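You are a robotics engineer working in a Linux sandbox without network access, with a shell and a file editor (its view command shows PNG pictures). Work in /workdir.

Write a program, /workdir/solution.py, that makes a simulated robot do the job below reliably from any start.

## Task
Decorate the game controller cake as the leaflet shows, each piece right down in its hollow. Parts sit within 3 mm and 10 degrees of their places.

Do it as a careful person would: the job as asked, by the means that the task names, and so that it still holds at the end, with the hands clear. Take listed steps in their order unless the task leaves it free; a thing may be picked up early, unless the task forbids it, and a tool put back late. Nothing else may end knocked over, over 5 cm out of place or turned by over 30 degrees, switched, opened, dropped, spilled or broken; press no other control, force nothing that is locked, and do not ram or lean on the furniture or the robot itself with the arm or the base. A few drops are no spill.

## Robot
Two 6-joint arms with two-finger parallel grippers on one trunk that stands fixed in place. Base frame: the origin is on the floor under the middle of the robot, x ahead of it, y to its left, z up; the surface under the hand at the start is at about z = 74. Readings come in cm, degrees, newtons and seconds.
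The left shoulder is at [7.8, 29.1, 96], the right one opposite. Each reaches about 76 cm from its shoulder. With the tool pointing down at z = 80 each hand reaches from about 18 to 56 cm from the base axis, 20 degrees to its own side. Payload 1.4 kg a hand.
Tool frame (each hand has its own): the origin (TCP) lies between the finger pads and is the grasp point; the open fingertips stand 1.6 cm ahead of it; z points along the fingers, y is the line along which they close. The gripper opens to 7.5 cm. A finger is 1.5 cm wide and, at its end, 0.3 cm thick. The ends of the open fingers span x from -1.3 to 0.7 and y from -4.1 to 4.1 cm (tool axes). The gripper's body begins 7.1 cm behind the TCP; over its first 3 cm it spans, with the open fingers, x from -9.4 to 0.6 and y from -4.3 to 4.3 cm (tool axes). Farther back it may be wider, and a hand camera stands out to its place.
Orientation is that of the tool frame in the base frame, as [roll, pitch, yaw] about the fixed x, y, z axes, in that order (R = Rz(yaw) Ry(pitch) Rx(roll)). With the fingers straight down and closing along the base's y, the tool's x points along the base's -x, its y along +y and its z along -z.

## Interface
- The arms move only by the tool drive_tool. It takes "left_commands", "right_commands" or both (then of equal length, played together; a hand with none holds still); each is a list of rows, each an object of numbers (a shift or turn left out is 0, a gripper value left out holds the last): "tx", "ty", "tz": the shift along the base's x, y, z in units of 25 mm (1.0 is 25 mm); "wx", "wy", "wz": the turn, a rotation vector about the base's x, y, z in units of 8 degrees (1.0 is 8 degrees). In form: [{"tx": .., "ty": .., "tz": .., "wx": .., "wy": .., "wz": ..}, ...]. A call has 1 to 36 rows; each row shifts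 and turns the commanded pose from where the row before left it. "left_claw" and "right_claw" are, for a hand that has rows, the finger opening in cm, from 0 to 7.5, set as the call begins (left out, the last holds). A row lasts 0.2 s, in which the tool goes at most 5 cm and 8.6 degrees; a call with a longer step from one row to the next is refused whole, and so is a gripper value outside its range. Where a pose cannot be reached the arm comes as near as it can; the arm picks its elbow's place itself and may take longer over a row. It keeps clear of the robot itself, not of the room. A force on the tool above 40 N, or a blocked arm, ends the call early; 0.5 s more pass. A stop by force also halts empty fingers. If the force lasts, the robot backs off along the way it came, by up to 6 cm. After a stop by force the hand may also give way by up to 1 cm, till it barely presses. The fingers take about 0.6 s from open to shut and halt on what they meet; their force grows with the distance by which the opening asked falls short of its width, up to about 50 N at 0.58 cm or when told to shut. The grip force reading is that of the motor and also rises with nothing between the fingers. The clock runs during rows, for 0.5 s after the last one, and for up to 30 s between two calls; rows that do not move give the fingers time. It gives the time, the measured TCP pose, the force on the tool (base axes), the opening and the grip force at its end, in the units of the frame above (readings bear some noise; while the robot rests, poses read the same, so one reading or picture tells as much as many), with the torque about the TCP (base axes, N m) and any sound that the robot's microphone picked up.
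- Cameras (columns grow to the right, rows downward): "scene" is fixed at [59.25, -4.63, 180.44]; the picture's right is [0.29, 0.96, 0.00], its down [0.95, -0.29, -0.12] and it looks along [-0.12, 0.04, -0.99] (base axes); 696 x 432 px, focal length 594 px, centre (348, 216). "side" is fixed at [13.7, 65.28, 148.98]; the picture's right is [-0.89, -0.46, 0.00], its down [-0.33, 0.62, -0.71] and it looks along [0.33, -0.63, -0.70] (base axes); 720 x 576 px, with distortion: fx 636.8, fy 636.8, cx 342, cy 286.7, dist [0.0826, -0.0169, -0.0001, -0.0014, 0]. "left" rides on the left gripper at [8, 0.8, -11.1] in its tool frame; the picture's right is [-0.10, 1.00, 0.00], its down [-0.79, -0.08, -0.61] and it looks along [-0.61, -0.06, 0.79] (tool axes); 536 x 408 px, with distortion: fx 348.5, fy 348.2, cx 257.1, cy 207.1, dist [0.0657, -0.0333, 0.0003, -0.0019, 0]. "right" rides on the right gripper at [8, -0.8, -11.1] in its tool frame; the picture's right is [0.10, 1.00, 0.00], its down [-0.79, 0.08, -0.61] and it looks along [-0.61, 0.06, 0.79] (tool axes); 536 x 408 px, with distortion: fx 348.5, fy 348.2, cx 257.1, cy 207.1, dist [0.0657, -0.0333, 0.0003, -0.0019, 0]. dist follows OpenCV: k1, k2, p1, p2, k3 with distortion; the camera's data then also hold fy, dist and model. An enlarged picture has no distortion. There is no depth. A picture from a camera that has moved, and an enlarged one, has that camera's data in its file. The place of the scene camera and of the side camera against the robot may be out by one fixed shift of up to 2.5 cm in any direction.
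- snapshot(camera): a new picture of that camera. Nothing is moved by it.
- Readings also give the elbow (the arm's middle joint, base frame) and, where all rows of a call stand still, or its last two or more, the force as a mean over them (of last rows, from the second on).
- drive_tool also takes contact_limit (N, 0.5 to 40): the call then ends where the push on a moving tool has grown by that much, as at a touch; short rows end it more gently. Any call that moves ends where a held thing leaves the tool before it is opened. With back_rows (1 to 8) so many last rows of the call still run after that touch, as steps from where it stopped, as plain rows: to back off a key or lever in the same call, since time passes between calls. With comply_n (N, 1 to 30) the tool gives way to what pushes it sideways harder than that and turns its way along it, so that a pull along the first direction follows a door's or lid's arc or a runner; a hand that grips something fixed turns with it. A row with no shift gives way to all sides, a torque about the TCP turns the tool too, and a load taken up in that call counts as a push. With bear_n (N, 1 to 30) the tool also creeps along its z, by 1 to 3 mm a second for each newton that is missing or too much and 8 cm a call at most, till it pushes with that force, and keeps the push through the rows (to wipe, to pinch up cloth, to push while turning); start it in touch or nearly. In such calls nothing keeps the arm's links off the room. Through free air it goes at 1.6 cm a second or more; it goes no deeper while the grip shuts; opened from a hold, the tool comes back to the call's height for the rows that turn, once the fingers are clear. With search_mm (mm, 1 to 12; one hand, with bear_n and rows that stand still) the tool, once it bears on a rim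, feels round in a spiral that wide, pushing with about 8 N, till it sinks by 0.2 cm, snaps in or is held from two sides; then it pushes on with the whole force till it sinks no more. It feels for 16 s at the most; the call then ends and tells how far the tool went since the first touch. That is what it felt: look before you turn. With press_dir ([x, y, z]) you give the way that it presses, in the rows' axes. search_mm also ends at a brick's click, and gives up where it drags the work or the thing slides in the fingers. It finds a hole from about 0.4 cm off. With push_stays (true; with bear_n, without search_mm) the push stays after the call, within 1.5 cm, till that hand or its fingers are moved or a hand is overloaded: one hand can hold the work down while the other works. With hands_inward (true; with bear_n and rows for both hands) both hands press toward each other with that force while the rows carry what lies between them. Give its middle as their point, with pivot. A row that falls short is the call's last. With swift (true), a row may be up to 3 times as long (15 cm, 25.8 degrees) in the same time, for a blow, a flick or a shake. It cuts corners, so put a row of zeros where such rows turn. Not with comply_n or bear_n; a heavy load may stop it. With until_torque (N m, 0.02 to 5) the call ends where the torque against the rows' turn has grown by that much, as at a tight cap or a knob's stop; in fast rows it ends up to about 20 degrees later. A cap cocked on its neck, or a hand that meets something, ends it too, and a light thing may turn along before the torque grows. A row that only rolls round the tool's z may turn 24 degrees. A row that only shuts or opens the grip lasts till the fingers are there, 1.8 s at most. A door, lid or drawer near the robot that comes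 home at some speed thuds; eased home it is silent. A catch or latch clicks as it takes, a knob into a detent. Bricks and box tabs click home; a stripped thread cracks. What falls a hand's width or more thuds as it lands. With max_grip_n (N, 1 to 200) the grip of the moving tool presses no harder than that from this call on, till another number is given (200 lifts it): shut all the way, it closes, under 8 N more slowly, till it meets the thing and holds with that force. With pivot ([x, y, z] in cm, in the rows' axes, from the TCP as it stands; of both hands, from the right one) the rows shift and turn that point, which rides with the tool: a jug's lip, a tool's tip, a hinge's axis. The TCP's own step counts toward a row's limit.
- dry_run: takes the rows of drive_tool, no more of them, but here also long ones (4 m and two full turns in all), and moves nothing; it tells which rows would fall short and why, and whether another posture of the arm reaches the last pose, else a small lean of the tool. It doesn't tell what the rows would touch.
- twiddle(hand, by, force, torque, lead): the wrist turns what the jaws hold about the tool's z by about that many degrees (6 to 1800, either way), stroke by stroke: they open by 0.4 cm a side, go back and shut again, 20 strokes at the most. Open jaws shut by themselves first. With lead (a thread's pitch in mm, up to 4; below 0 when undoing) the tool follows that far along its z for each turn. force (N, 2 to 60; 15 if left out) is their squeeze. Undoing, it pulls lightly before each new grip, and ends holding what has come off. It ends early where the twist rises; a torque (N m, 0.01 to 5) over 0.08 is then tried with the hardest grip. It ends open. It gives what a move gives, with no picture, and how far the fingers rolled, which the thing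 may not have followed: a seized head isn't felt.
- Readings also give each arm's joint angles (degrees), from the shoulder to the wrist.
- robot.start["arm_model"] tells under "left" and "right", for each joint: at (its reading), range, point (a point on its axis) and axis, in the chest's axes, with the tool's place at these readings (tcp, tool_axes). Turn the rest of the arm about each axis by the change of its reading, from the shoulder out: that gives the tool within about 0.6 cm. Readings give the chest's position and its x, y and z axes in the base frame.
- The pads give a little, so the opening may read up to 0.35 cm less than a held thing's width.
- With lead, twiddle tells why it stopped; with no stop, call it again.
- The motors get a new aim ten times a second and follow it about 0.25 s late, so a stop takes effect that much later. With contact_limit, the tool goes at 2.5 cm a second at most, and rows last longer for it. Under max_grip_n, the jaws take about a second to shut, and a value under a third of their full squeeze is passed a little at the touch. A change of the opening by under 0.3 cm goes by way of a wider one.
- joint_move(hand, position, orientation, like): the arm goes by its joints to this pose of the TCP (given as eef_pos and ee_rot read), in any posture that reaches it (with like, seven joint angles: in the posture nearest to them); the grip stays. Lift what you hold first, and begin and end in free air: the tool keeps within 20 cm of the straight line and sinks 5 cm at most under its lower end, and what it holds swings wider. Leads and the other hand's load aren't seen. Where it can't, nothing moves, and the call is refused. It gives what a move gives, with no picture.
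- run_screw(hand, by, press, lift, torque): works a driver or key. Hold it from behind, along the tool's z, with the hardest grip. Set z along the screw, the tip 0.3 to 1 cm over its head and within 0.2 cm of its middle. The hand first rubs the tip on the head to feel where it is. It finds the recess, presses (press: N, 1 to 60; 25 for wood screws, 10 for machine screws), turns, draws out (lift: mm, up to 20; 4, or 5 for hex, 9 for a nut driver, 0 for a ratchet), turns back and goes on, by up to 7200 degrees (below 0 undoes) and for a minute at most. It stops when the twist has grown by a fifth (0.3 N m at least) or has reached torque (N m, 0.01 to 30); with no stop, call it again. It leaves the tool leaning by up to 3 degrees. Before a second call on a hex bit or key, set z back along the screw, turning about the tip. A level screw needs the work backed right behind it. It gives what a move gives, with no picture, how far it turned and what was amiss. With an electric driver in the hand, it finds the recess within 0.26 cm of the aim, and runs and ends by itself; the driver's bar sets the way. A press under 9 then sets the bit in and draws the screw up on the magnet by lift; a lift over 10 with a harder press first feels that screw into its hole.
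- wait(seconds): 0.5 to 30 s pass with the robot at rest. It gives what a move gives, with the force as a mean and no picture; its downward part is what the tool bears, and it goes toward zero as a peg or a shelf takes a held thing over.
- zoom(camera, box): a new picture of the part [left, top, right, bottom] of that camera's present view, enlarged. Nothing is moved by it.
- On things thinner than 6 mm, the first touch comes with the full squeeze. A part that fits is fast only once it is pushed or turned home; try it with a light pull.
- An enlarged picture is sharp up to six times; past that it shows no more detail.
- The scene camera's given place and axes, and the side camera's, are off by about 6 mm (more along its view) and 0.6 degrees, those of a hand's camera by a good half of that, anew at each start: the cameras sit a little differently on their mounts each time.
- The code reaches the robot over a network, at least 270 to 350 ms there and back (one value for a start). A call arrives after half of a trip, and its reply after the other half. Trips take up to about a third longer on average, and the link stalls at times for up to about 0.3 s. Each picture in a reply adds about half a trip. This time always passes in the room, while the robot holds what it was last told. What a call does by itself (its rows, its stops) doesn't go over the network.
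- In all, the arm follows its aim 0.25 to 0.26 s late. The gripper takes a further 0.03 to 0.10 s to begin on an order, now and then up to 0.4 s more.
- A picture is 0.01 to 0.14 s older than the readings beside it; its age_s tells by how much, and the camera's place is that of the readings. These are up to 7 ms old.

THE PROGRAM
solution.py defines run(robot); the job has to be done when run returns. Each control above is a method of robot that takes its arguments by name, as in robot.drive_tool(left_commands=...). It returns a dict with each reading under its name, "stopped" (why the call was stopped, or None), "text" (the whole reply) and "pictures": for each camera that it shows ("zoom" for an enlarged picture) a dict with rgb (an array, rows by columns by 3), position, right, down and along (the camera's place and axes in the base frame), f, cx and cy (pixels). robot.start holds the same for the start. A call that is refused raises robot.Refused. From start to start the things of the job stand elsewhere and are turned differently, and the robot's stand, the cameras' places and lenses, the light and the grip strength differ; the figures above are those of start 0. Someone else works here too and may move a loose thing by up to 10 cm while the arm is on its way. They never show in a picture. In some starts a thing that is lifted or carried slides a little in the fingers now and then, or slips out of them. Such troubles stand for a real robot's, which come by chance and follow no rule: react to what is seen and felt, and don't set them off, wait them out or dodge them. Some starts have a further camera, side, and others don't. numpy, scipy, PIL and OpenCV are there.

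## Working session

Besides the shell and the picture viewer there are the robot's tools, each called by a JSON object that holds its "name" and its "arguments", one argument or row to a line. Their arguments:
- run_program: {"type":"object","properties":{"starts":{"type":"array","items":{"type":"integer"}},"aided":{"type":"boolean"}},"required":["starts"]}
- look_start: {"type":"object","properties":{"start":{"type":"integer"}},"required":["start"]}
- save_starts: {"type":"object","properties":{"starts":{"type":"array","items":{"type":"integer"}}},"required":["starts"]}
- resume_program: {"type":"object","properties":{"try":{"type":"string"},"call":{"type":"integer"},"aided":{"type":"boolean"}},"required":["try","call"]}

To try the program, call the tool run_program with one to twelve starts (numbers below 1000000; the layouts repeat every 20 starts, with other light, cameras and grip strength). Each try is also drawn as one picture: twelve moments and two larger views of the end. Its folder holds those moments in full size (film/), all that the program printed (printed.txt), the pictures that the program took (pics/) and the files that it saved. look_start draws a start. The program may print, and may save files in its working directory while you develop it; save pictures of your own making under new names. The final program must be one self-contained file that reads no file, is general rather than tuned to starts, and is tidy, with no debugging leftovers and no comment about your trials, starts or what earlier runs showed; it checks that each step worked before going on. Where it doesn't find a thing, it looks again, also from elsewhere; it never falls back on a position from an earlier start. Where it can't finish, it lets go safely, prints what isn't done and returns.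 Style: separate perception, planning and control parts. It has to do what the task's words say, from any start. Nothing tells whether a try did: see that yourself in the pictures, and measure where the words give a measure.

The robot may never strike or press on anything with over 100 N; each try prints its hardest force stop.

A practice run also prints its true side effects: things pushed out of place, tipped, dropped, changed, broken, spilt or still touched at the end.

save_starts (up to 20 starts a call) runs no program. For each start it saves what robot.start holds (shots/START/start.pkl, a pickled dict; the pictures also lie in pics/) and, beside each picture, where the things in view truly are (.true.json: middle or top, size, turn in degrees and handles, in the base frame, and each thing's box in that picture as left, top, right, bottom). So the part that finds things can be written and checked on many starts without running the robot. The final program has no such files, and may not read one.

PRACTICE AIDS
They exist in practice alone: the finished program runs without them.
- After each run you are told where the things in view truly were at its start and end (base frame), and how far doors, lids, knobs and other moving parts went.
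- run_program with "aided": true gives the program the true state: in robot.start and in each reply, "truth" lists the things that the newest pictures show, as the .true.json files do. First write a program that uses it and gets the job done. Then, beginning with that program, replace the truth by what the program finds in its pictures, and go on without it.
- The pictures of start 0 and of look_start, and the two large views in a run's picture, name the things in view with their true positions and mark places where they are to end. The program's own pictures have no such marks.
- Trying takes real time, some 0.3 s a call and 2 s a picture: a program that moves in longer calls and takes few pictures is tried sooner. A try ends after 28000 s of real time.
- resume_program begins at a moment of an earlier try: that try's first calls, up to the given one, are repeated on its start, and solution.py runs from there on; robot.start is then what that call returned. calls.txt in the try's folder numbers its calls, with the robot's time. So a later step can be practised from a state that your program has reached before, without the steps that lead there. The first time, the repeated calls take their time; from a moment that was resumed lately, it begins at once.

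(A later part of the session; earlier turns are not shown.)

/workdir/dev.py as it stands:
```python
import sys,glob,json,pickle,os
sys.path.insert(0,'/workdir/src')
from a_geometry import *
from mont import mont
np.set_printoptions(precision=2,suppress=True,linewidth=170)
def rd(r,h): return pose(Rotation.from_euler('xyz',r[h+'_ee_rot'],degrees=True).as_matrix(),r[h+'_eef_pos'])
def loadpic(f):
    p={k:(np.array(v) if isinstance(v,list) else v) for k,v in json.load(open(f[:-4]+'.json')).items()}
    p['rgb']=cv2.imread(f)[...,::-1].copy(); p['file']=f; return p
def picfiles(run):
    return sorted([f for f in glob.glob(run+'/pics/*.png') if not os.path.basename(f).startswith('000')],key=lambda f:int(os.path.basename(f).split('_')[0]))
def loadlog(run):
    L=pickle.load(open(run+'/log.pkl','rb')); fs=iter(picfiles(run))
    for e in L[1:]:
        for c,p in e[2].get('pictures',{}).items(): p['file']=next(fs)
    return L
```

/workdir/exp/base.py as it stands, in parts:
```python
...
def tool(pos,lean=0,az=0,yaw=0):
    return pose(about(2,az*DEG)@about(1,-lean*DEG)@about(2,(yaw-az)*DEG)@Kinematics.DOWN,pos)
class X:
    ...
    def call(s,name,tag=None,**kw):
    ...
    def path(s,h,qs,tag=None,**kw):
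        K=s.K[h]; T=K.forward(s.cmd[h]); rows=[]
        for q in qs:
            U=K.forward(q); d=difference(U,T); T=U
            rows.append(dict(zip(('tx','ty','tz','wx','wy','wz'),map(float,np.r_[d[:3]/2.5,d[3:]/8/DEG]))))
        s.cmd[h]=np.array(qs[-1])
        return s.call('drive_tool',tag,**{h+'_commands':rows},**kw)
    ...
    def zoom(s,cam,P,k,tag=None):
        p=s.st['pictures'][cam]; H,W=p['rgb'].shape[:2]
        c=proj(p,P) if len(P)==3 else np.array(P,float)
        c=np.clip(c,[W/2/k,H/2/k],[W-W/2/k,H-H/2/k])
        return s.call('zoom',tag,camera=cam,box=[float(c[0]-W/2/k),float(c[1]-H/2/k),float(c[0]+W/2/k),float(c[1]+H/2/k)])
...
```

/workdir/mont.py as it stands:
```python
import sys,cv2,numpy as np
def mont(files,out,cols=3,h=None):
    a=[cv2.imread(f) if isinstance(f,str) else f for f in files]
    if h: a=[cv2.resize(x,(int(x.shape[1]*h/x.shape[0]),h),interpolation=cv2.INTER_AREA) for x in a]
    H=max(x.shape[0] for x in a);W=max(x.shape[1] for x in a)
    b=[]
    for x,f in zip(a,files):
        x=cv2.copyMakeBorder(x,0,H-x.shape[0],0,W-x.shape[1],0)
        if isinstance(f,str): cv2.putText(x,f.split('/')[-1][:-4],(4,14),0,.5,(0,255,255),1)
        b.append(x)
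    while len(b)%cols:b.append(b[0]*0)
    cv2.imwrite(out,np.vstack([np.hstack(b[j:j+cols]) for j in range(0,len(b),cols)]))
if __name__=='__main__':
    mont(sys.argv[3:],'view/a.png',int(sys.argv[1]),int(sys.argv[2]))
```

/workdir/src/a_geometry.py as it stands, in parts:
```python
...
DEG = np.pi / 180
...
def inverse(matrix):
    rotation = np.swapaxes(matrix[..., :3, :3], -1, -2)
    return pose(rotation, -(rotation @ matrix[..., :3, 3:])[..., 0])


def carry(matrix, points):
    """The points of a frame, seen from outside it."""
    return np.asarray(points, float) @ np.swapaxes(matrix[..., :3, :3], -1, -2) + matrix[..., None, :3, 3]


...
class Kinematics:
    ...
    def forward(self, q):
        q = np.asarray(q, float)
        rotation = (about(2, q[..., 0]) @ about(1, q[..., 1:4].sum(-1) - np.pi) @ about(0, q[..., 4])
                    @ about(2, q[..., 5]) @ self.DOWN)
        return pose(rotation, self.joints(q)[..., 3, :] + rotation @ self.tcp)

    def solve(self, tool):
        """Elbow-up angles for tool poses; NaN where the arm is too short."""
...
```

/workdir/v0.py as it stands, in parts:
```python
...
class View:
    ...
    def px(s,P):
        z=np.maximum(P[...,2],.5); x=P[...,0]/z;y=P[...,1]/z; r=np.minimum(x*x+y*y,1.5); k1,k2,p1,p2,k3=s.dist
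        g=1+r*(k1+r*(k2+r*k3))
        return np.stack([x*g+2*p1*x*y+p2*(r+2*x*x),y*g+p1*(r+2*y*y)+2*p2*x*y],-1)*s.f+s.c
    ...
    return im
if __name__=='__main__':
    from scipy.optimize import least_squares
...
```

View /workdir/view/a.png

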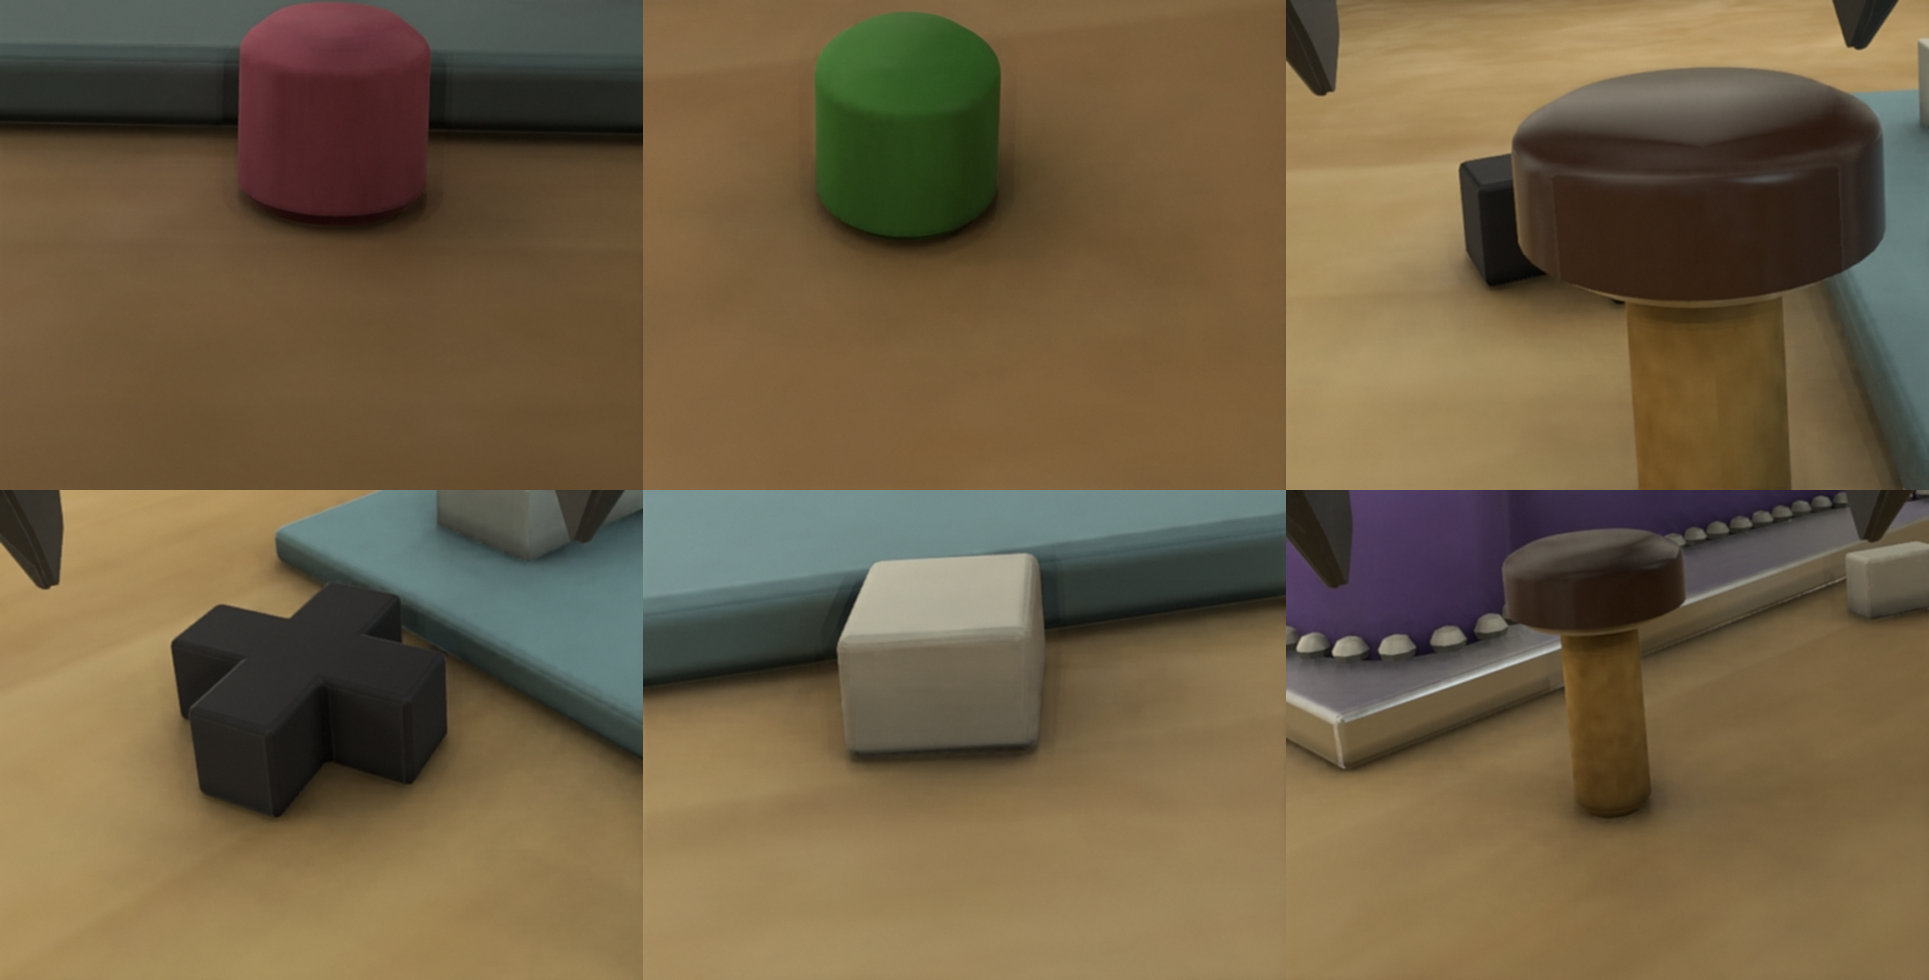

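```bash
cd /workdir && cat > lay.py <<'E'
from dev import *
def truth(s):
    best={}
    for f in sorted(glob.glob(f'shots/{s}/pics/*.true.json')):
        T=json.load(open(f))['things']
        for t in T: best[(t['name'],tuple(t['centre']))]=t
    return list(best.values())
if __name__=='__main__':
  for s in range(20):
    o=[]
    for t in truth(s):
        n=t['name'].replace('sugar ','').replace(' button','').replace('chocolate thumb ','').replace('controller ','').replace('button board','BB').replace('stick board','SB')
        c=t['centre']; o.append(f"{n}({c[0]:.0f},{c[1]:.0f},{c[2]-74:.1f})"+(f"y{t['yaw']:.0f}" if n in('cake','BB','SB') or 'leaf' in n else '')+(f"t{t['tilt']}" if t['tilt'] else ''))
    print(s,' '.join(o))
E
python lay.py
```

```text
0 cake(52,2,3.0)y-88 pink(48,-16,1.0)t90 green(64,-21,1.0) yellow(58,-37,1.0) orange(38,-27,1.0) cross(44,39,1.9) bar(38,26,0.9) stick(51,27,3.4) bar(36,31,0.9) stick(36,15,2.4) red(46,-30,1.9) SB(52,31,1.4)y-90 BB(52,-26,0.5)y-90
1 cake(53,2,3.0)y89 pink(59,-34,1.9) green(54,-18,1.9) yellow(52,-23,1.9) orange(63,-31,1.0) cross(38,38,1.5)t14 bar(54,42,0.9) stick(52,36,3.4) bar(52,22,1.9) stick(65,31,2.4) red(46,-30,1.9) SB(50,30,1.4)y-91 BB(52,-26,0.5)y-90
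2 cake(53,-2,3.0)y-88 pink(48,-22,1.0)t90 green(38,0,1.0) yellow(42,-26,1.9) orange(53,-44,1.0) cross(43,37,0.9) bar(43,26,1.9) stick(62,29,2.4) bar(54,19,1.9) stick(62,18,2.4) red(46,-36,1.9) BB(52,-32,0.5)y-90 folded blue t-shirt(49,72,3.1) SB(52,24,1.4)y-90 folded navy t-shirt(50,72,1.0)
3 cake(47,4,3.0)y-178 pink(52,-12,1.9) green(38,-10,1.0) yellow(55,-27,1.0) orange(60,-26,1.0) cross(53,53,0.9) bar(45,49,0.9) stick(36,30,2.4) bar(36,20,0.9) stick(62,22,2.4) red(46,-20,1.9) BB(52,-16,0.5)y-90 SB(52,35,1.4)y-88
4 cake(46,-10,3.0)y172 pink(56,-47,1.0)t90 green(45,-26,1.0) yellow(60,-26,1.0) orange(53,-25,1.0) cross(45,32,0.9) bar(40,25,0.9) stick(54,20,3.4) bar(51,26,1.9) stick(58,12,3.4) red(46,-40,1.9) BB(52,-36,0.5)y-90 folded blue t-shirt(49,67,3.1) folded navy t-shirt(50,68,1.0)
5 cake(47,5,3.0)y-91 pink(63,-15,1.0) green(60,-20,1.9) yellow(63,-24,1.0) orange(55,-35,1.0) cross(49,44,1.6)t17 bar(39,34,0.9) stick(53,26,3.4) bar(41,42,1.4)t31 stick(57,46,2.4) red(46,-26,1.9) BB(52,-22,0.5)y-90 SB(52,34,1.4)y-90
6 cake(52,-5,3.0)y-87 pink(40,-32,1.0) green(36,-18,1.0) yellow(50,-26,1.9) orange(63,-25,1.0) cross(55,36,0.9) bar(40,26,0.6)t90 stick(46,35,2.4) bar(39,-5,0.9) stick(36,8,2.4) red(46,-36,1.9) BB(52,-32,0.5)y-90 SB(52,24,1.4)y-90
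7 cake(53,1,3.0)y-91 pink(50,-22,1.9) green(36,-1,1.0) yellow(64,-29,1.0) orange(56,-39,1.0) cross(44,38,1.9) bar(38,3,0.9) stick(52,32,3.4) bar(59,23,1.9) stick(64,30,2.4) red(46,-30,1.9) BB(52,-26,0.5)y-90 SB(53,30,1.4)y-86
8 cake(52,7,3.0)y-91 pink(38,-21,1.0) green(37,-6,1.0) yellow(60,-30,1.9) orange(62,-20,1.0) cross(47,46,0.9) bar(37,6,0.9) stick(37,26,2.4) bar(60,37,1.9) stick(52,37,3.4) red(46,-26,1.9) BB(52,-22,0.5)y-90 SB(52,34,1.4)y-90
9 cake(40,14,3.0)y172 pink(46,-6,1.0)t90 green(52,-20,1.9) yellow(63,-24,1.0)t90 orange(53,-24,1.9) cross(64,47,0.9) bar(48,48,1.9) stick(57,51,2.4) bar(46,30,1.4)t30 stick(35,35,2.4)t180 red(46,-20,1.9) SB(52,40,1.4)y-90 BB(52,-16,0.5)y-90
10 cake(52,2,3.0)y-85 pink(37,-18,1.0) green(36,-23,1.0) yellow(64,-32,1.0) orange(36,-4,1.0) cross(44,33,1.9) bar(54,35,1.9) stick(62,38,2.4) bar(37,22,0.9) stick(63,26,2.4) red(46,-30,1.9) BB(52,-26,0.5)y-90 SB(52,30,1.4)y-90
11 cake(52,-8,3.0)y-90 pink(43,-40,1.9) green(60,-32,1.9) yellow(64,-40,1.0) orange(56,-26,1.0)t90 cross(64,29,0.9) bar(36,7,0.9) stick(39,20,2.4) bar(53,30,0.6)t90 stick(46,11,3.4) red(46,-40,1.9) folded blue t-shirt(49,67,3.1) folded navy t-shirt(50,68,1.0) BB(52,-36,0.5)y-90 SB(52,20,1.4)y-90
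12 cake(52,-8,3.0)y-93 pink(56,-48,1.0) green(59,-43,1.9) yellow(61,-47,1.0) orange(53,-31,1.9) cross(49,32,0.9) bar(36,-16,0.9) stick(48,16,3.4) bar(41,20,1.4)t34 stick(37,11,2.4) SB(52,20,1.4)y-90 red(46,-40,1.9) folded blue t-shirt(49,67,3.1) folded navy t-shirt(50,68,1.0) BB(52,-36,0.5)y-90
13 cake(42,-7,3.0)y14 pink(58,-32,1.9) green(66,-38,1.0) yellow(58,-44,1.0) orange(41,-29,1.0)t90 cross(68,38,1.4)t13 bar(51,13,0.9) stick(45,12,2.4) bar(42,34,0.9) stick(39,28,2.4) red(48,-36,1.9) BB(53,-32,0.5)y-89 folded blue t-shirt(49,72,3.1) folded navy t-shirt(50,72,1.0) SB(58,26,1.4)y-84
14 cake(52,1,3.0)y-87 pink(62,-35,1.0) green(54,-18,1.9) yellow(55,-33,1.9) orange(43,-27,1.9) cross(61,31,1.8)t24 bar(50,41,0.9) stick(56,41,2.4) bar(36,22,0.9) stick(36,16,2.4) red(46,-30,1.9) BB(52,-26,0.5)y-90 SB(52,30,1.4)y-90
15 cake(52,0,3.0)y-88 pink(51,-32,1.9) green(49,-26,1.9) yellow(37,6,1.0) orange(52,-21,1.9) cross(44,39,0.9) bar(35,21,0.9) stick(37,32,2.4) bar(55,38,1.3)t28 stick(64,30,1.2)t76 red(47,-31,1.9) BB(53,-27,0.5)y-93 SB(52,28,1.4)y-92 folded blue t-shirt(49,77,3.1) folded navy t-shirt(50,78,1.0)
16 cake(42,1,3.0)y-80 pink(61,-38,1.0) green(59,-20,1.9) yellow(41,-21,1.0) orange(56,-34,1.9) cross(48,42,0.9) bar(64,29,0.9) stick(39,27,2.4) bar(56,41,0.6)t90 stick(45,23,3.4) red(46,-30,1.9) BB(52,-26,0.5)y-90 SB(52,30,1.4)y-90 folded blue t-shirt(49,77,3.1) folded navy t-shirt(50,78,1.0)
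17 cake(52,6,3.0)y-90 pink(39,-16,1.0) green(65,-3,1.0) yellow(38,1,1.0) orange(56,-35,1.0) cross(43,36,1.9) bar(38,23,0.9) stick(54,35,3.4) bar(62,37,0.6)t90 stick(51,46,2.4) red(49,-25,1.9) BB(54,-21,0.5)y-89 SB(51,35,1.4)y-95
18 cake(52,2,3.0)y-88 pink(58,-26,1.9) green(60,-20,1.9) yellow(38,2,1.0) orange(53,-29,1.9) cross(37,33,0.9) bar(56,22,1.9) stick(36,11,2.4) bar(38,23,0.9) stick(62,29,2.4) red(46,-30,1.9) BB(52,-26,0.5)y-90 SB(51,30,1.4)y-88
19 cake(52,12,3.0)y-90 pink(40,-11,1.0) green(56,-29,0.9)t180 yellow(52,-16,1.9) orange(44,-7,1.0)t90 cross(52,42,1.9) bar(65,41,0.9) stick(36,22,2.4) bar(41,38,1.4)t31 stick(43,52,2.4) red(48,-22,1.9) SB(52,39,1.4)y-92 BB(52,-17,0.5)y-86
```

View /workdir/start0/pics/000_side.png

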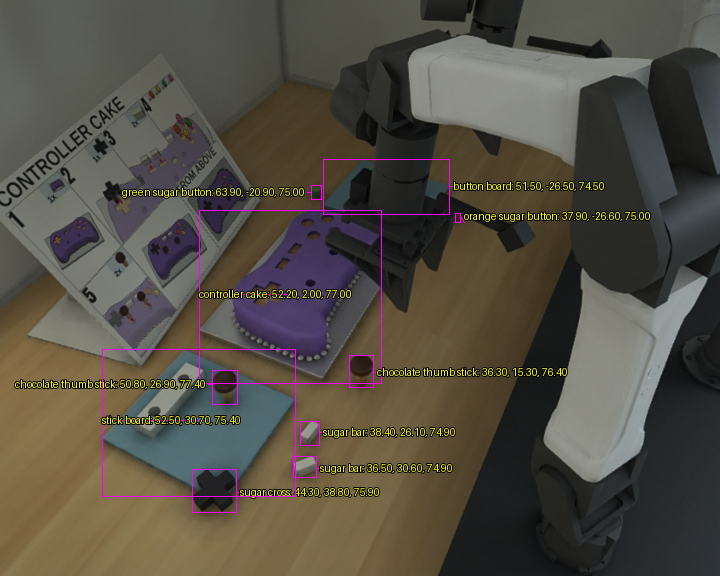

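View /workdir/start0/pics/000_scene.png

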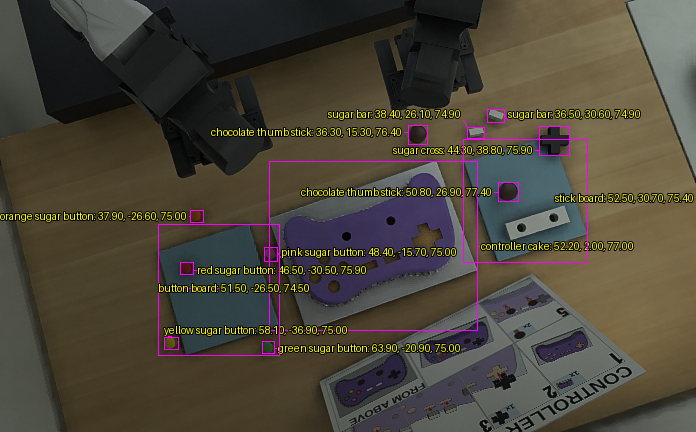

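```bash
cd /workdir && python -c "
from mont import mont
import cv2
a=[]
for s in range(0,20):
    a.append(cv2.imread(f'shots/{s}/pics/000_{[\"left\",\"right\"][s%2]}.png')[::-1,::-1].copy())
mont(a,'view/a.png',5,290)
"; cat runs/009_start6/pics/005_zoom.json; cat runs/009_start6/pics/004*.json | head -c 800; head -20 runs/009_start6/calls.txt | cut -c1-250
```

```text
{"position": [23.14, -31.86, 81.22], "right": [-0.0054, 0.9975, -0.0709], "down": [0.1431, 0.0709, 0.9872], "along": [0.9897, -0.0048, -0.143], "f": 1468.4, "cx": 266.7, "cy": 569.4, "age_s": 0.084}{"position": [23.14, -31.86, 81.22], "right": [-0.0054, 0.9975, -0.0709], "down": [0.1432, 0.0709, 0.9872], "along": [0.9897, -0.0048, -0.1432], "f": 348.5, "cx": 257.1, "cy": 207.1, "fy": 348.2, "dist": [0.0657, -0.0333, 0.0003, -0.0019, 0], "model": "radial", "age_s": 0.075}1 3.0 s drive_tool
2 5.8 s drive_tool
3 6.1 s snapshot
4 6.6 s zoom
5 9.4 s drive_tool
6 9.8 s snapshot
7 10.4 s zoom
8 15.0 s drive_tool
9 15.4 s snapshot
10 15.9 s zoom
11 19.0 s drive_tool
12 19.4 s snapshot
13 19.9 s zoom
14 21.9 s drive_tool
15 24.6 s drive_tool
16 27.6 s drive_tool
17 27.9 s snapshot
18 28.5 s zoom
19 31.3 s drive_tool
20 31.7 s snapshot
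```

View /workdir/view/a.png

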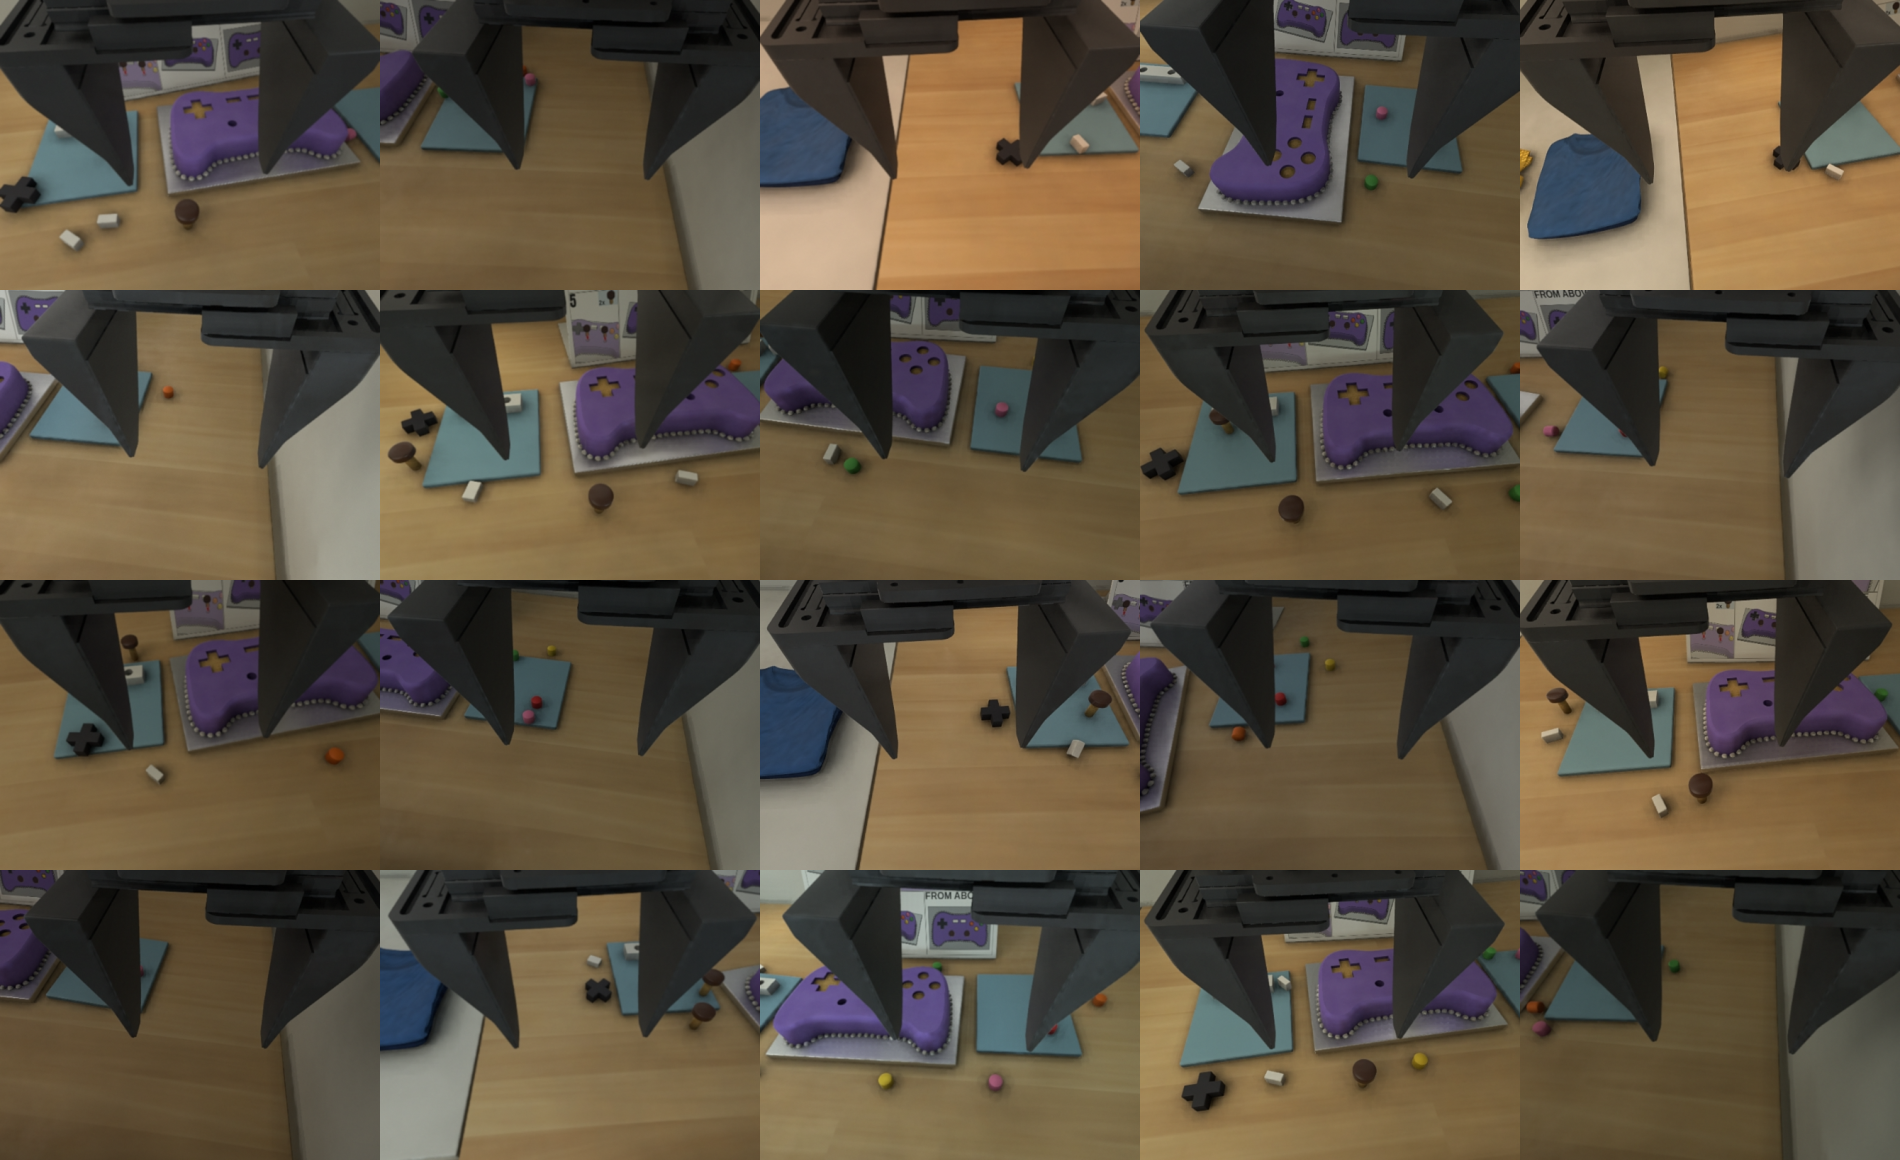

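```bash
cd /workdir
cat > t4.py <<'E'
from dev import *
from v0 import View
ims=[]
for run,h in(('runs/007_start9','left'),('runs/008_start9','right')):
    L=loadlog(run); last=None;k=0
    for name,kw,r,ex in L:
        if 'left_eef_pos' in r: last=r
        if name=='snapshot' and k<6:
            k+=1
            if k not in (1,4,6): continue
            p=r['pictures'][h]; v=View(loadpic(p['file'])); w=last[h+'_gripper_width']
            M=inverse(v.pose)@rd(last,h)
            print(p['file'],w,inverse(M)[:3,3])
            im=np.uint8(np.clip(cv2.resize(v.rgb[...,::-1],None,fx=1.2,fy=1.2)*2.,0,255))
            parts=[]
            for s in(-1,1):
                f=[(.55,0,1.6),(-.6,0,1.6),(.55,.3,1.6),(-.6,.3,1.6),(.6,0,-7),(.6,2.7,-5.9),(.6,2.7,-7.4),(-5.35,0,-3.5),(-5.35,1.2,-3.5),(-6.85,0,-7),(-6.85,2.7,-7)]
                g=[(-5.35,0,-3.5),(-6.85,0,-4.5),(-9.3,0,-5.2),(-9.3,0,-7.4),(-5.35,0,-7.4),(-9.3,2.7,-7.4),(-9.3,1.5,-5.2)]
                for a in(f,g): parts.append((np.array(a)+[0,w/2,0])*[1,s,1])
            parts.append(np.array(list(itertools.product((-9.4,.6),(-4.3,4.3),(-7.1,-10)))))
            for P in parts:
                uv=(v.px(carry(M,P))+.5)*1.2-.5
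                cv2.polylines(im,[cv2.convexHull(np.int32(uv))],True,(0,255,0),1)
            ims.append(im)
mont(ims,'view/a.png',3)
E
python t4.py
```

```text
runs/007_start9/pics/017_left.png 0.0 [  8.09   0.75 -10.99]
runs/007_start9/pics/028_left.png 3.2 [  8.09   0.74 -10.99]
runs/007_start9/pics/035_left.png 7.5 [  8.08   0.77 -10.98]
runs/008_start9/pics/020_right.png 0.0 [  8.03  -0.8  -11.1 ]
runs/008_start9/pics/031_right.png 3.2 [  8.03  -0.81 -11.09]
runs/008_start9/pics/038_right.png 7.49 [  8.05  -0.8  -11.09]
```

View /workdir/view/a.png

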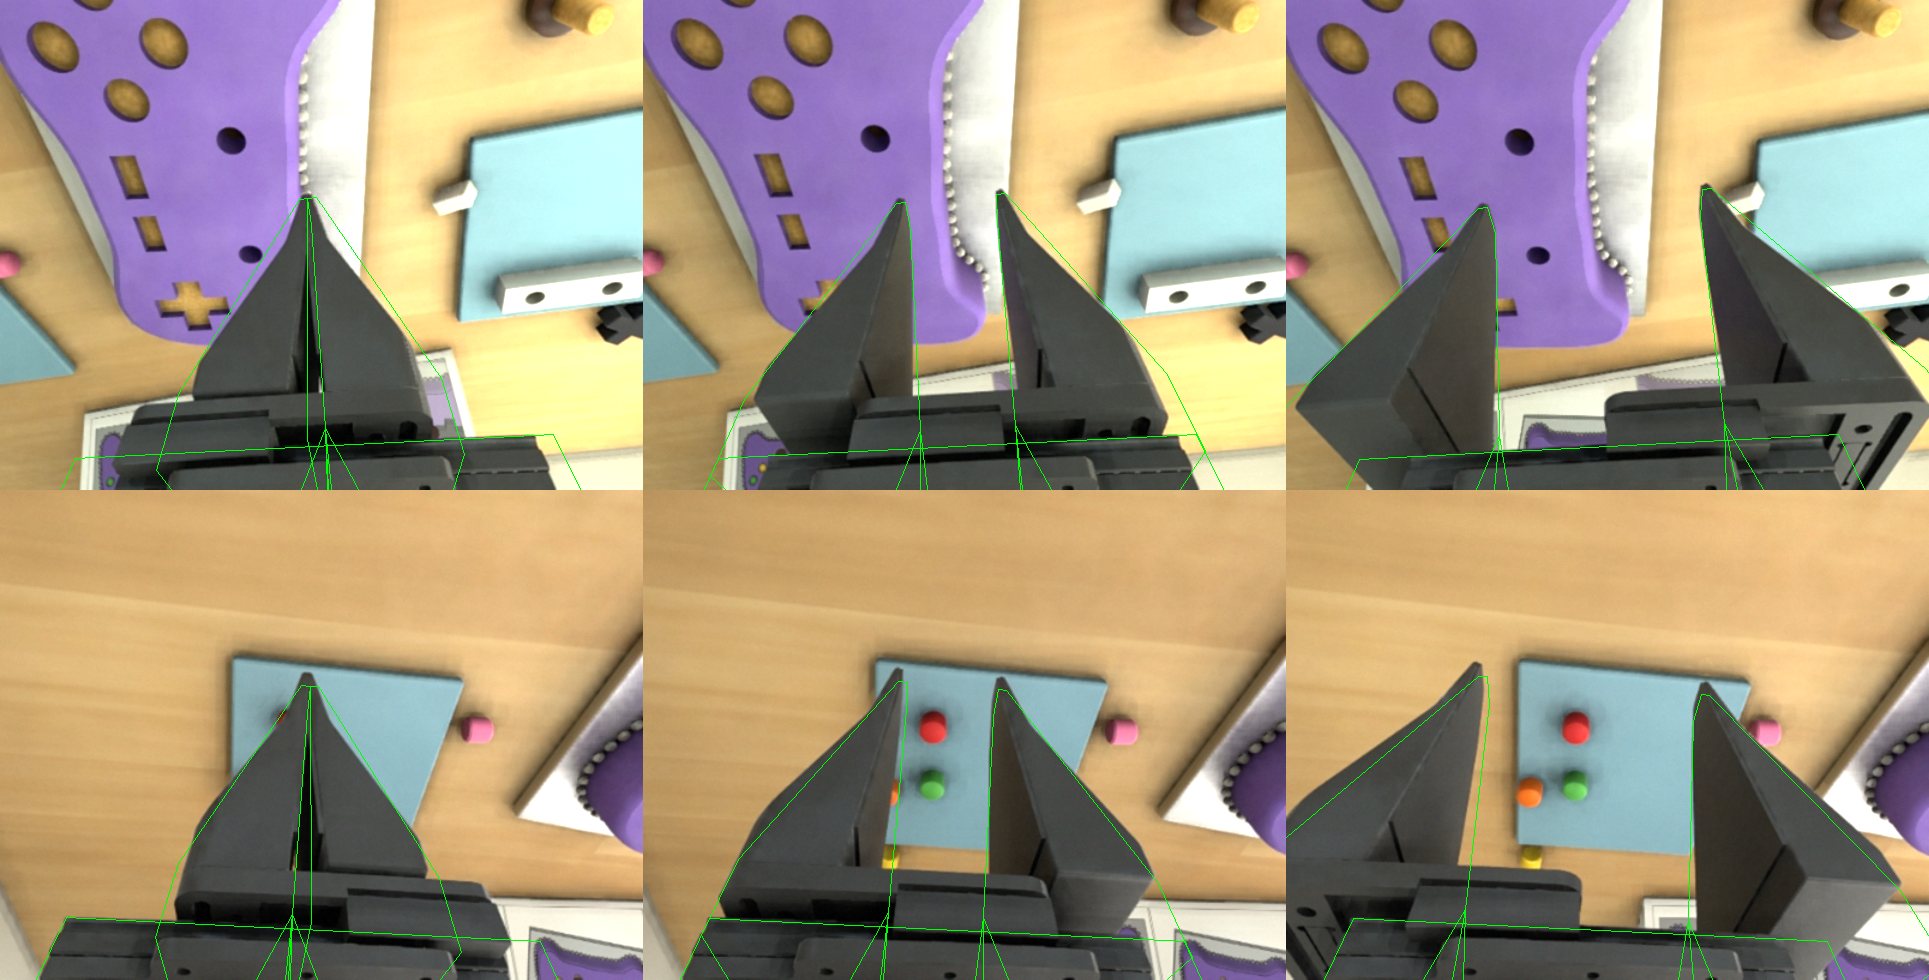

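```bash
cd /workdir && cat > exp/e7.py <<'E'

LAG=np.array([[-.3,-1.2,-1.35,-.65,-.7,-.9],[.3,2.0,1.0,1.3,.7,.9]])*DEG
def run(robot):
    x=X(robot); rng=np.random.default_rng(0); out=[]
    h='left'; K=x.K[h]; lag=LAG.copy(); I=np.arange(6)
    for P,lean in(((52,12,90),25),((48,14,90),5)):
      for mode in(0,1):
        for trial in range(6):
            T=tool(np.array(P)+rng.uniform(-1.5,1.5,3),lean,-20,-20+rng.uniform(-5,5)); qt=K.solve(T)
            for it in range(5):
                q=x.q(h); d=qt-q; mv=np.abs(d)>.03*DEG; side=(d<0).astype(int)
                mid=lag.mean(0)
                aim=np.where(mv,qt-lag[side,I],x.cmd[h] if mode==0 else q-mid)
                n=max(2,int(np.abs(aim-x.cmd[h]).max()/DEG/3)+1)
                rows=list(np.linspace(x.cmd[h],aim,n+1)[1:])+[aim]
                if mode: rows+=[aim,aim,np.where(mv,qt,q)-mid]
                x.path(h,rows)
                q2=x.q(h)
                out.append((mode,lean,it,d/DEG,(q2-qt)/DEG,(q2-q)/DEG,(q2-aim)/DEG,(K.forward(q2)[:3,3]-T[:3,3])*10))
                big=np.abs(d)>.5*DEG
                lag[side[big],I[big]]+=.4*(q2-qt)[big]
            x.call('wait',seconds=2); q3=x.q(h)
            out.append((mode,lean,9,d*0,(q3-qt)/DEG,(q3-q2)/DEG,d*0,(K.forward(q3)[:3,3]-T[:3,3])*10))
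    print(lag/DEG)
    pickle.dump(out,open('out.pkl','wb'))
    try:
        r=robot.zoom(camera='left',box=[0,0,536,408]); print({k:v for k,v in r['pictures']['zoom'].items() if k!='rgb'},r['pictures']['zoom']['rgb'].shape,list(r))
        r=robot.zoom(camera='left',box=[0,0,536,200]); print({k:v for k,v in r['pictures']['zoom'].items() if k!='rgb'},r['pictures']['zoom']['rgb'].shape)
        r=robot.zoom(camera='left',box=[100,0,200,300]); print({k:v for k,v in r['pictures']['zoom'].items() if k!='rgb'},r['pictures']['zoom']['rgb'].shape)
    except robot.Refused as e: print(e)
E
cat src/a_geometry.py exp/base.py exp/e7.py > solution.py
```

```text
(no output)
```

{"name": "run_program", "arguments": {
  "starts": [0],
  "aided": true
}}

```text
start 0: the program ran to its end; ended at 292 s after 147 calls; force stops 0; side effects: none; picture: runs/010_start0/film.png
truly, at the start (base frame, cm): controller cake middle [52.2, 2.0, 77.0], turned -88.0 degrees; pink sugar button middle [48.4, -15.7, 75.0], turned -161.0 degrees; green sugar button middle [63.9, -20.9, 75.0], turned -156.0 degrees; yellow sugar button middle [58.1, -36.9, 75.0], turned 138.0 degrees; orange sugar button middle [37.9, -26.6, 75.0], turned 19.0 degrees; sugar cross middle [44.3, 38.8, 75.9], turned -108.0 degrees; sugar bar middle [38.4, 26.1, 74.9], turned 84.0 degrees; chocolate thumb stick middle [50.8, 26.9, 77.4], turned -21.0 degrees; sugar bar middle [36.5, 30.6, 74.9], turned -129.0 degrees; chocolate thumb stick middle [36.3, 15.3, 76.4], turned 73.0 degrees; red sugar button middle [46.5, -30.5, 75.9], turned 90.0 degrees; stick board middle [52.5, 30.7, 75.4], turned -90.0 degrees; button board middle [51.5, -26.5, 74.5], turned -90.0 degrees
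truly, at the end (base frame, cm): controller cake middle [52.2, 2.0, 77.0], turned -88.0 degrees; pink sugar button middle [48.4, -15.7, 75.0], turned -161.0 degrees; green sugar button middle [63.9, -20.9, 75.0], turned -156.0 degrees; yellow sugar button middle [58.1, -36.9, 75.0], turned 138.0 degrees; orange sugar button middle [37.9, -26.6, 75.0], turned 19.0 degrees; sugar cross middle [44.3, 38.8, 75.9], turned -108.0 degrees; sugar bar middle [38.4, 26.1, 74.9], turned 84.0 degrees; chocolate thumb stick middle [50.8, 26.9, 77.4], turned -21.0 degrees; sugar bar middle [36.5, 30.6, 74.9], turned -129.0 degrees; chocolate thumb stick middle [36.3, 15.3, 76.4], turned 73.0 degrees; stick board middle [52.5, 30.7, 75.4], turned -90.0 degrees; cake leaflet middle [78.5, 8.2, 87.3], turned -81.0 degrees; red sugar button middle [46.5, -30.5, 75.9], turned 90.0 degrees; button board middle [51.5, -26.5, 74.5], turned -90.0 degrees
[[-0.34 -1.74 -0.74 -1.54 -0.63 -0.77]
 [ 0.34  1.63  2.08  0.69  0.69  0.89]]
{'position': array([ 38.22,  18.35, 101.65]), 'right': array([ 0.36,  0.93, -0.  ]), 'down': array([ 0.68, -0.26,  0.68]), 'along': array([ 0.64, -0.25, -0.73]), 'f': 354.8, 'cx': 257.2, 'cy': 207.2, 'age_s': 0.117} (408, 536, 3) ['stopped', 'text', '1.02 times; it has an f, cx and cy of its own', 'truth', 'pictures']
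{'position': array([ 38.22,  18.35, 101.65]), 'right': array([ 0.36,  0.93, -0.  ]), 'down': array([ 0.68, -0.26,  0.68]), 'along': array([ 0.64, -0.25, -0.73]), 'f': 357.6, 'cx': 256.3, 'cy': 213.9, 'age_s': 0.105} (408, 536, 3)
{'position': array([ 38.23,  18.35, 101.65]), 'right': array([ 0.36,  0.93, -0.  ]), 'down': array([ 0.68, -0.26,  0.68]), 'along': array([ 0.64, -0.25, -0.73]), 'f': 481.4, 'cx': 378.1, 'cy': 280.7, 'age_s': 0.107} (408, 536, 3)
```

```bash
cd /workdir && cat > t5.py <<'E'
from dev import *
o=pickle.load(open(sys.argv[1]+'/out.pkl','rb'))
for lean in (25,5):
  for mode in (0,1):
    for it in (0,1,2,3,4,9):
        a=[e for e in o if e[:3]==(mode,lean,it)]
        print(lean,mode,it,'q err rms',np.sqrt(np.mean([e[4 if it<9 else 5]**2 for e in a],0)),'pos mm',np.sqrt(np.mean([e[7]**2 for e in a],0)))
for e in o[12:24]+o[48:60]: print(e[:3],e[3],e[5],e[6])
E
python t5.py runs/010_start0
```

```text
25 0 0 q err rms [0.16 0.35 0.28 0.4  0.17 0.2 ] pos mm [1.06 1.43 1.86]
25 0 1 q err rms [0.1  0.12 0.17 0.26 0.14 0.17] pos mm [0.97 1.   1.  ]
25 0 2 q err rms [0.15 0.14 0.3  0.19 0.2  0.17] pos mm [1.62 1.5  1.13]
25 0 3 q err rms [0.12 0.13 0.3  0.3  0.15 0.18] pos mm [1.3  1.56 0.98]
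25 0 4 q err rms [0.12 0.26 0.39 0.48 0.14 0.19] pos mm [1.86 1.23 1.49]
25 0 9 q err rms [0.03 0.05 0.05 0.2  0.05 0.08] pos mm [1.81 1.42 1.72]
25 1 0 q err rms [0.13 0.07 0.21 0.27 0.15 0.09] pos mm [1.02 0.92 0.98]
25 1 1 q err rms [0.08 0.09 0.17 0.16 0.13 0.11] pos mm [0.96 0.75 1.  ]
25 1 2 q err rms [0.06 0.05 0.24 0.3  0.11 0.1 ] pos mm [0.53 0.6  1.04]
25 1 3 q err rms [0.06 0.05 0.19 0.18 0.06 0.13] pos mm [0.8  0.38 0.89]
25 1 4 q err rms [0.06 0.05 0.3  0.31 0.12 0.13] pos mm [0.87 0.55 1.05]
25 1 9 q err rms [0.02 0.01 0.04 0.03 0.01 0.02] pos mm [0.87 0.47 1.05]
5 0 0 q err rms [0.08 0.47 0.66 0.46 0.13 0.22] pos mm [1.24 0.88 1.48]
5 0 1 q err rms [0.08 0.25 0.46 0.44 0.19 0.15] pos mm [0.95 0.8  1.08]
5 0 2 q err rms [0.09 0.13 0.35 0.36 0.14 0.16] pos mm [1.43 1.14 0.96]
5 0 3 q err rms [0.17 0.24 0.31 0.34 0.08 0.12] pos mm [1.24 1.37 1.14]
5 0 4 q err rms [0.14 0.24 0.49 0.5  0.11 0.15] pos mm [1.89 1.08 1.35]
5 0 9 q err rms [0.02 0.07 0.09 0.1  0.04 0.07] pos mm [2.11 1.19 1.45]
5 1 0 q err rms [0.11 0.27 0.36 0.28 0.09 0.19] pos mm [1.21 0.83 0.84]
5 1 1 q err rms [0.11 0.16 0.49 0.54 0.13 0.23] pos mm [0.83 0.93 1.47]
5 1 2 q err rms [0.11 0.13 0.54 0.38 0.16 0.14] pos mm [0.72 0.62 1.78]
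5 1 3 q err rms [0.1  0.23 0.43 0.21 0.1  0.08] pos mm [0.85 0.65 0.69]
5 1 4 q err rms [0.08 0.15 0.31 0.27 0.11 0.12] pos mm [0.87 0.52 0.71]
5 1 9 q err rms [0.03 0.04 0.1  0.06 0.04 0.03] pos mm [0.88 0.56 0.7 ]
(0, 25, 0) [-1.06 -1.78  1.43 -0.03  0.38 -6.55] [-0.88 -2.27  1.85  0.16  0.13 -6.65] [ 0.48  1.31 -0.65 -0.66 -0.86  0.84]
(0, 25, 1) [-0.18  0.49 -0.42 -0.19  0.25  0.09] [-0.18  0.31 -0.43 -0.29  0.3   0.09] [ 0.38 -1.3   1.04  1.3  -0.56 -0.76]
(0, 25, 2) [-0.    0.18  0.02  0.11 -0.05  0.01] [ 0.    0.17 -0.35  0.41 -0.4   0.17] [ 0.38 -1.13  0.69 -0.55  0.3  -0.59]
(0, 25, 3) [-0.01  0.01  0.36 -0.31  0.35 -0.17] [-0.05 -0.04  0.17 -0.67  0.17 -0.38] [ 0.33 -1.16 -1.09  1.05 -0.79  0.68]
(0, 25, 4) [0.05 0.05 0.19 0.36 0.18 0.22] [ 0.19  0.05  0.28 -0.05  0.4   0.35] [-0.12 -1.11 -0.81 -1.27 -0.4  -0.62]
(0, 25, 9) [0. 0. 0. 0. 0. 0.] [-0.06  0.02  0.01  0.47  0.11  0.13] [0. 0. 0. 0. 0. 0.]
(0, 25, 0) [-2.57  4.98 -7.83  2.7   0.72  3.72] [-2.78  4.69 -7.66  2.67  0.93  3.98] [ 0.16 -1.4   1.23 -0.89 -0.41 -0.49]
(0, 25, 1) [ 0.21  0.28 -0.17  0.03 -0.21 -0.26] [ 0.27  0.24 -0.41  0.26 -0.2  -0.43] [-0.21 -1.27  0.88 -0.63  0.66  0.73]
(0, 25, 2) [-0.06  0.04  0.24 -0.23 -0.01  0.16] [-0.28  0.14  0.31 -0.33 -0.2   0.44] [ 0.07 -1.13 -0.83  1.31  0.46 -0.38]
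(0, 25, 3) [ 0.22 -0.1  -0.07  0.1   0.18 -0.27] [ 0.33  0.01 -0.17  0.24  0.14 -0.57] [-0.16  1.71  1.02 -0.72 -0.58  0.59]
(0, 25, 4) [-0.11 -0.11  0.1  -0.15  0.05  0.3 ] [-0.29 -0.27  0.58 -0.9   0.16  0.36] [ 0.11  1.44 -0.43  0.65 -0.42 -0.59]
(0, 25, 9) [-0. -0.  0. -0.  0.  0.] [-0.03  0.03 -0.08 -0.05  0.06  0.12] [-0. -0.  0. -0.  0.  0.]
(1, 25, 0) [-0.58 -3.86  7.84 -3.87  0.49 -0.2 ] [-0.42 -3.85  7.84 -4.19  0.42 -0.17] [ 0.35  1.47 -0.79  0.9  -0.57  0.95]
(1, 25, 1) [-0.16 -0.01  0.    0.33  0.07 -0.03] [-0.08  0.02 -0.05  0.03 -0.09 -0.2 ] [ 0.33  0.11  0.15 -1.19 -0.66  0.75]
(1, 25, 2) [-0.08 -0.03  0.05  0.3   0.17  0.17] [ 0.   -0.06  0.18  0.28  0.05  0.09] [ 0.33  1.43 -0.66 -0.91 -0.61 -0.81]
(1, 25, 3) [-0.08  0.03 -0.13  0.02  0.12  0.08] [-0.04  0.02 -0.08  0.06  0.01  0.03] [ 0.3   0.11  1.25  0.16 -0.6  -0.78]
(1, 25, 4) [-0.05  0.01 -0.05 -0.04  0.11  0.05] [ 0.04  0.03 -0.06 -0.37  0.02  0.05] [ 0.34  0.12  1.19  0.78 -0.58 -0.72]
(1, 25, 9) [-0.  0. -0. -0.  0.  0.] [ 0.    0.01 -0.07  0.05 -0.   -0.  ] [-0.  0. -0. -0.  0.  0.]
(1, 25, 0) [ 1.02  1.55 -5.29  4.04 -0.38 -0.53] [ 0.93  1.6  -5.25  3.84 -0.41 -0.66] [-0.42 -1.24  1.23 -1.09  0.67  0.79]
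(1, 25, 1) [ 0.09 -0.05 -0.04  0.2   0.03  0.13] [ 0.01 -0.   -0.09  0.29  0.04  0.08] [-0.44  1.51  1.16 -0.88  0.15 -0.78]
(1, 25, 2) [ 0.08 -0.05  0.05 -0.09 -0.02  0.05] [ 0.06 -0.1   0.3  -0.6  -0.09  0.04] [-0.38  1.42 -0.54  0.59  0.01 -0.74]
(1, 25, 3) [ 0.02  0.05 -0.25  0.51  0.08  0.01] [-0.04  0.13 -0.21  0.28  0.12  0.03] [-0.09 -1.19  1.25 -1.2  -0.45  0.1 ]
(1, 25, 4) [ 0.06 -0.08 -0.04  0.23 -0.05 -0.02] [ 0.06 -0.11  0.14  0.16 -0.12 -0.05] [-0.36  1.44  1.4  -1.13  0.63  0.01]
(1, 25, 9) [ 0. -0. -0.  0. -0. -0.] [ 0.01 -0.01  0.03 -0.03 -0.   -0.01] [ 0. -0. -0.  0. -0. -0.]
```

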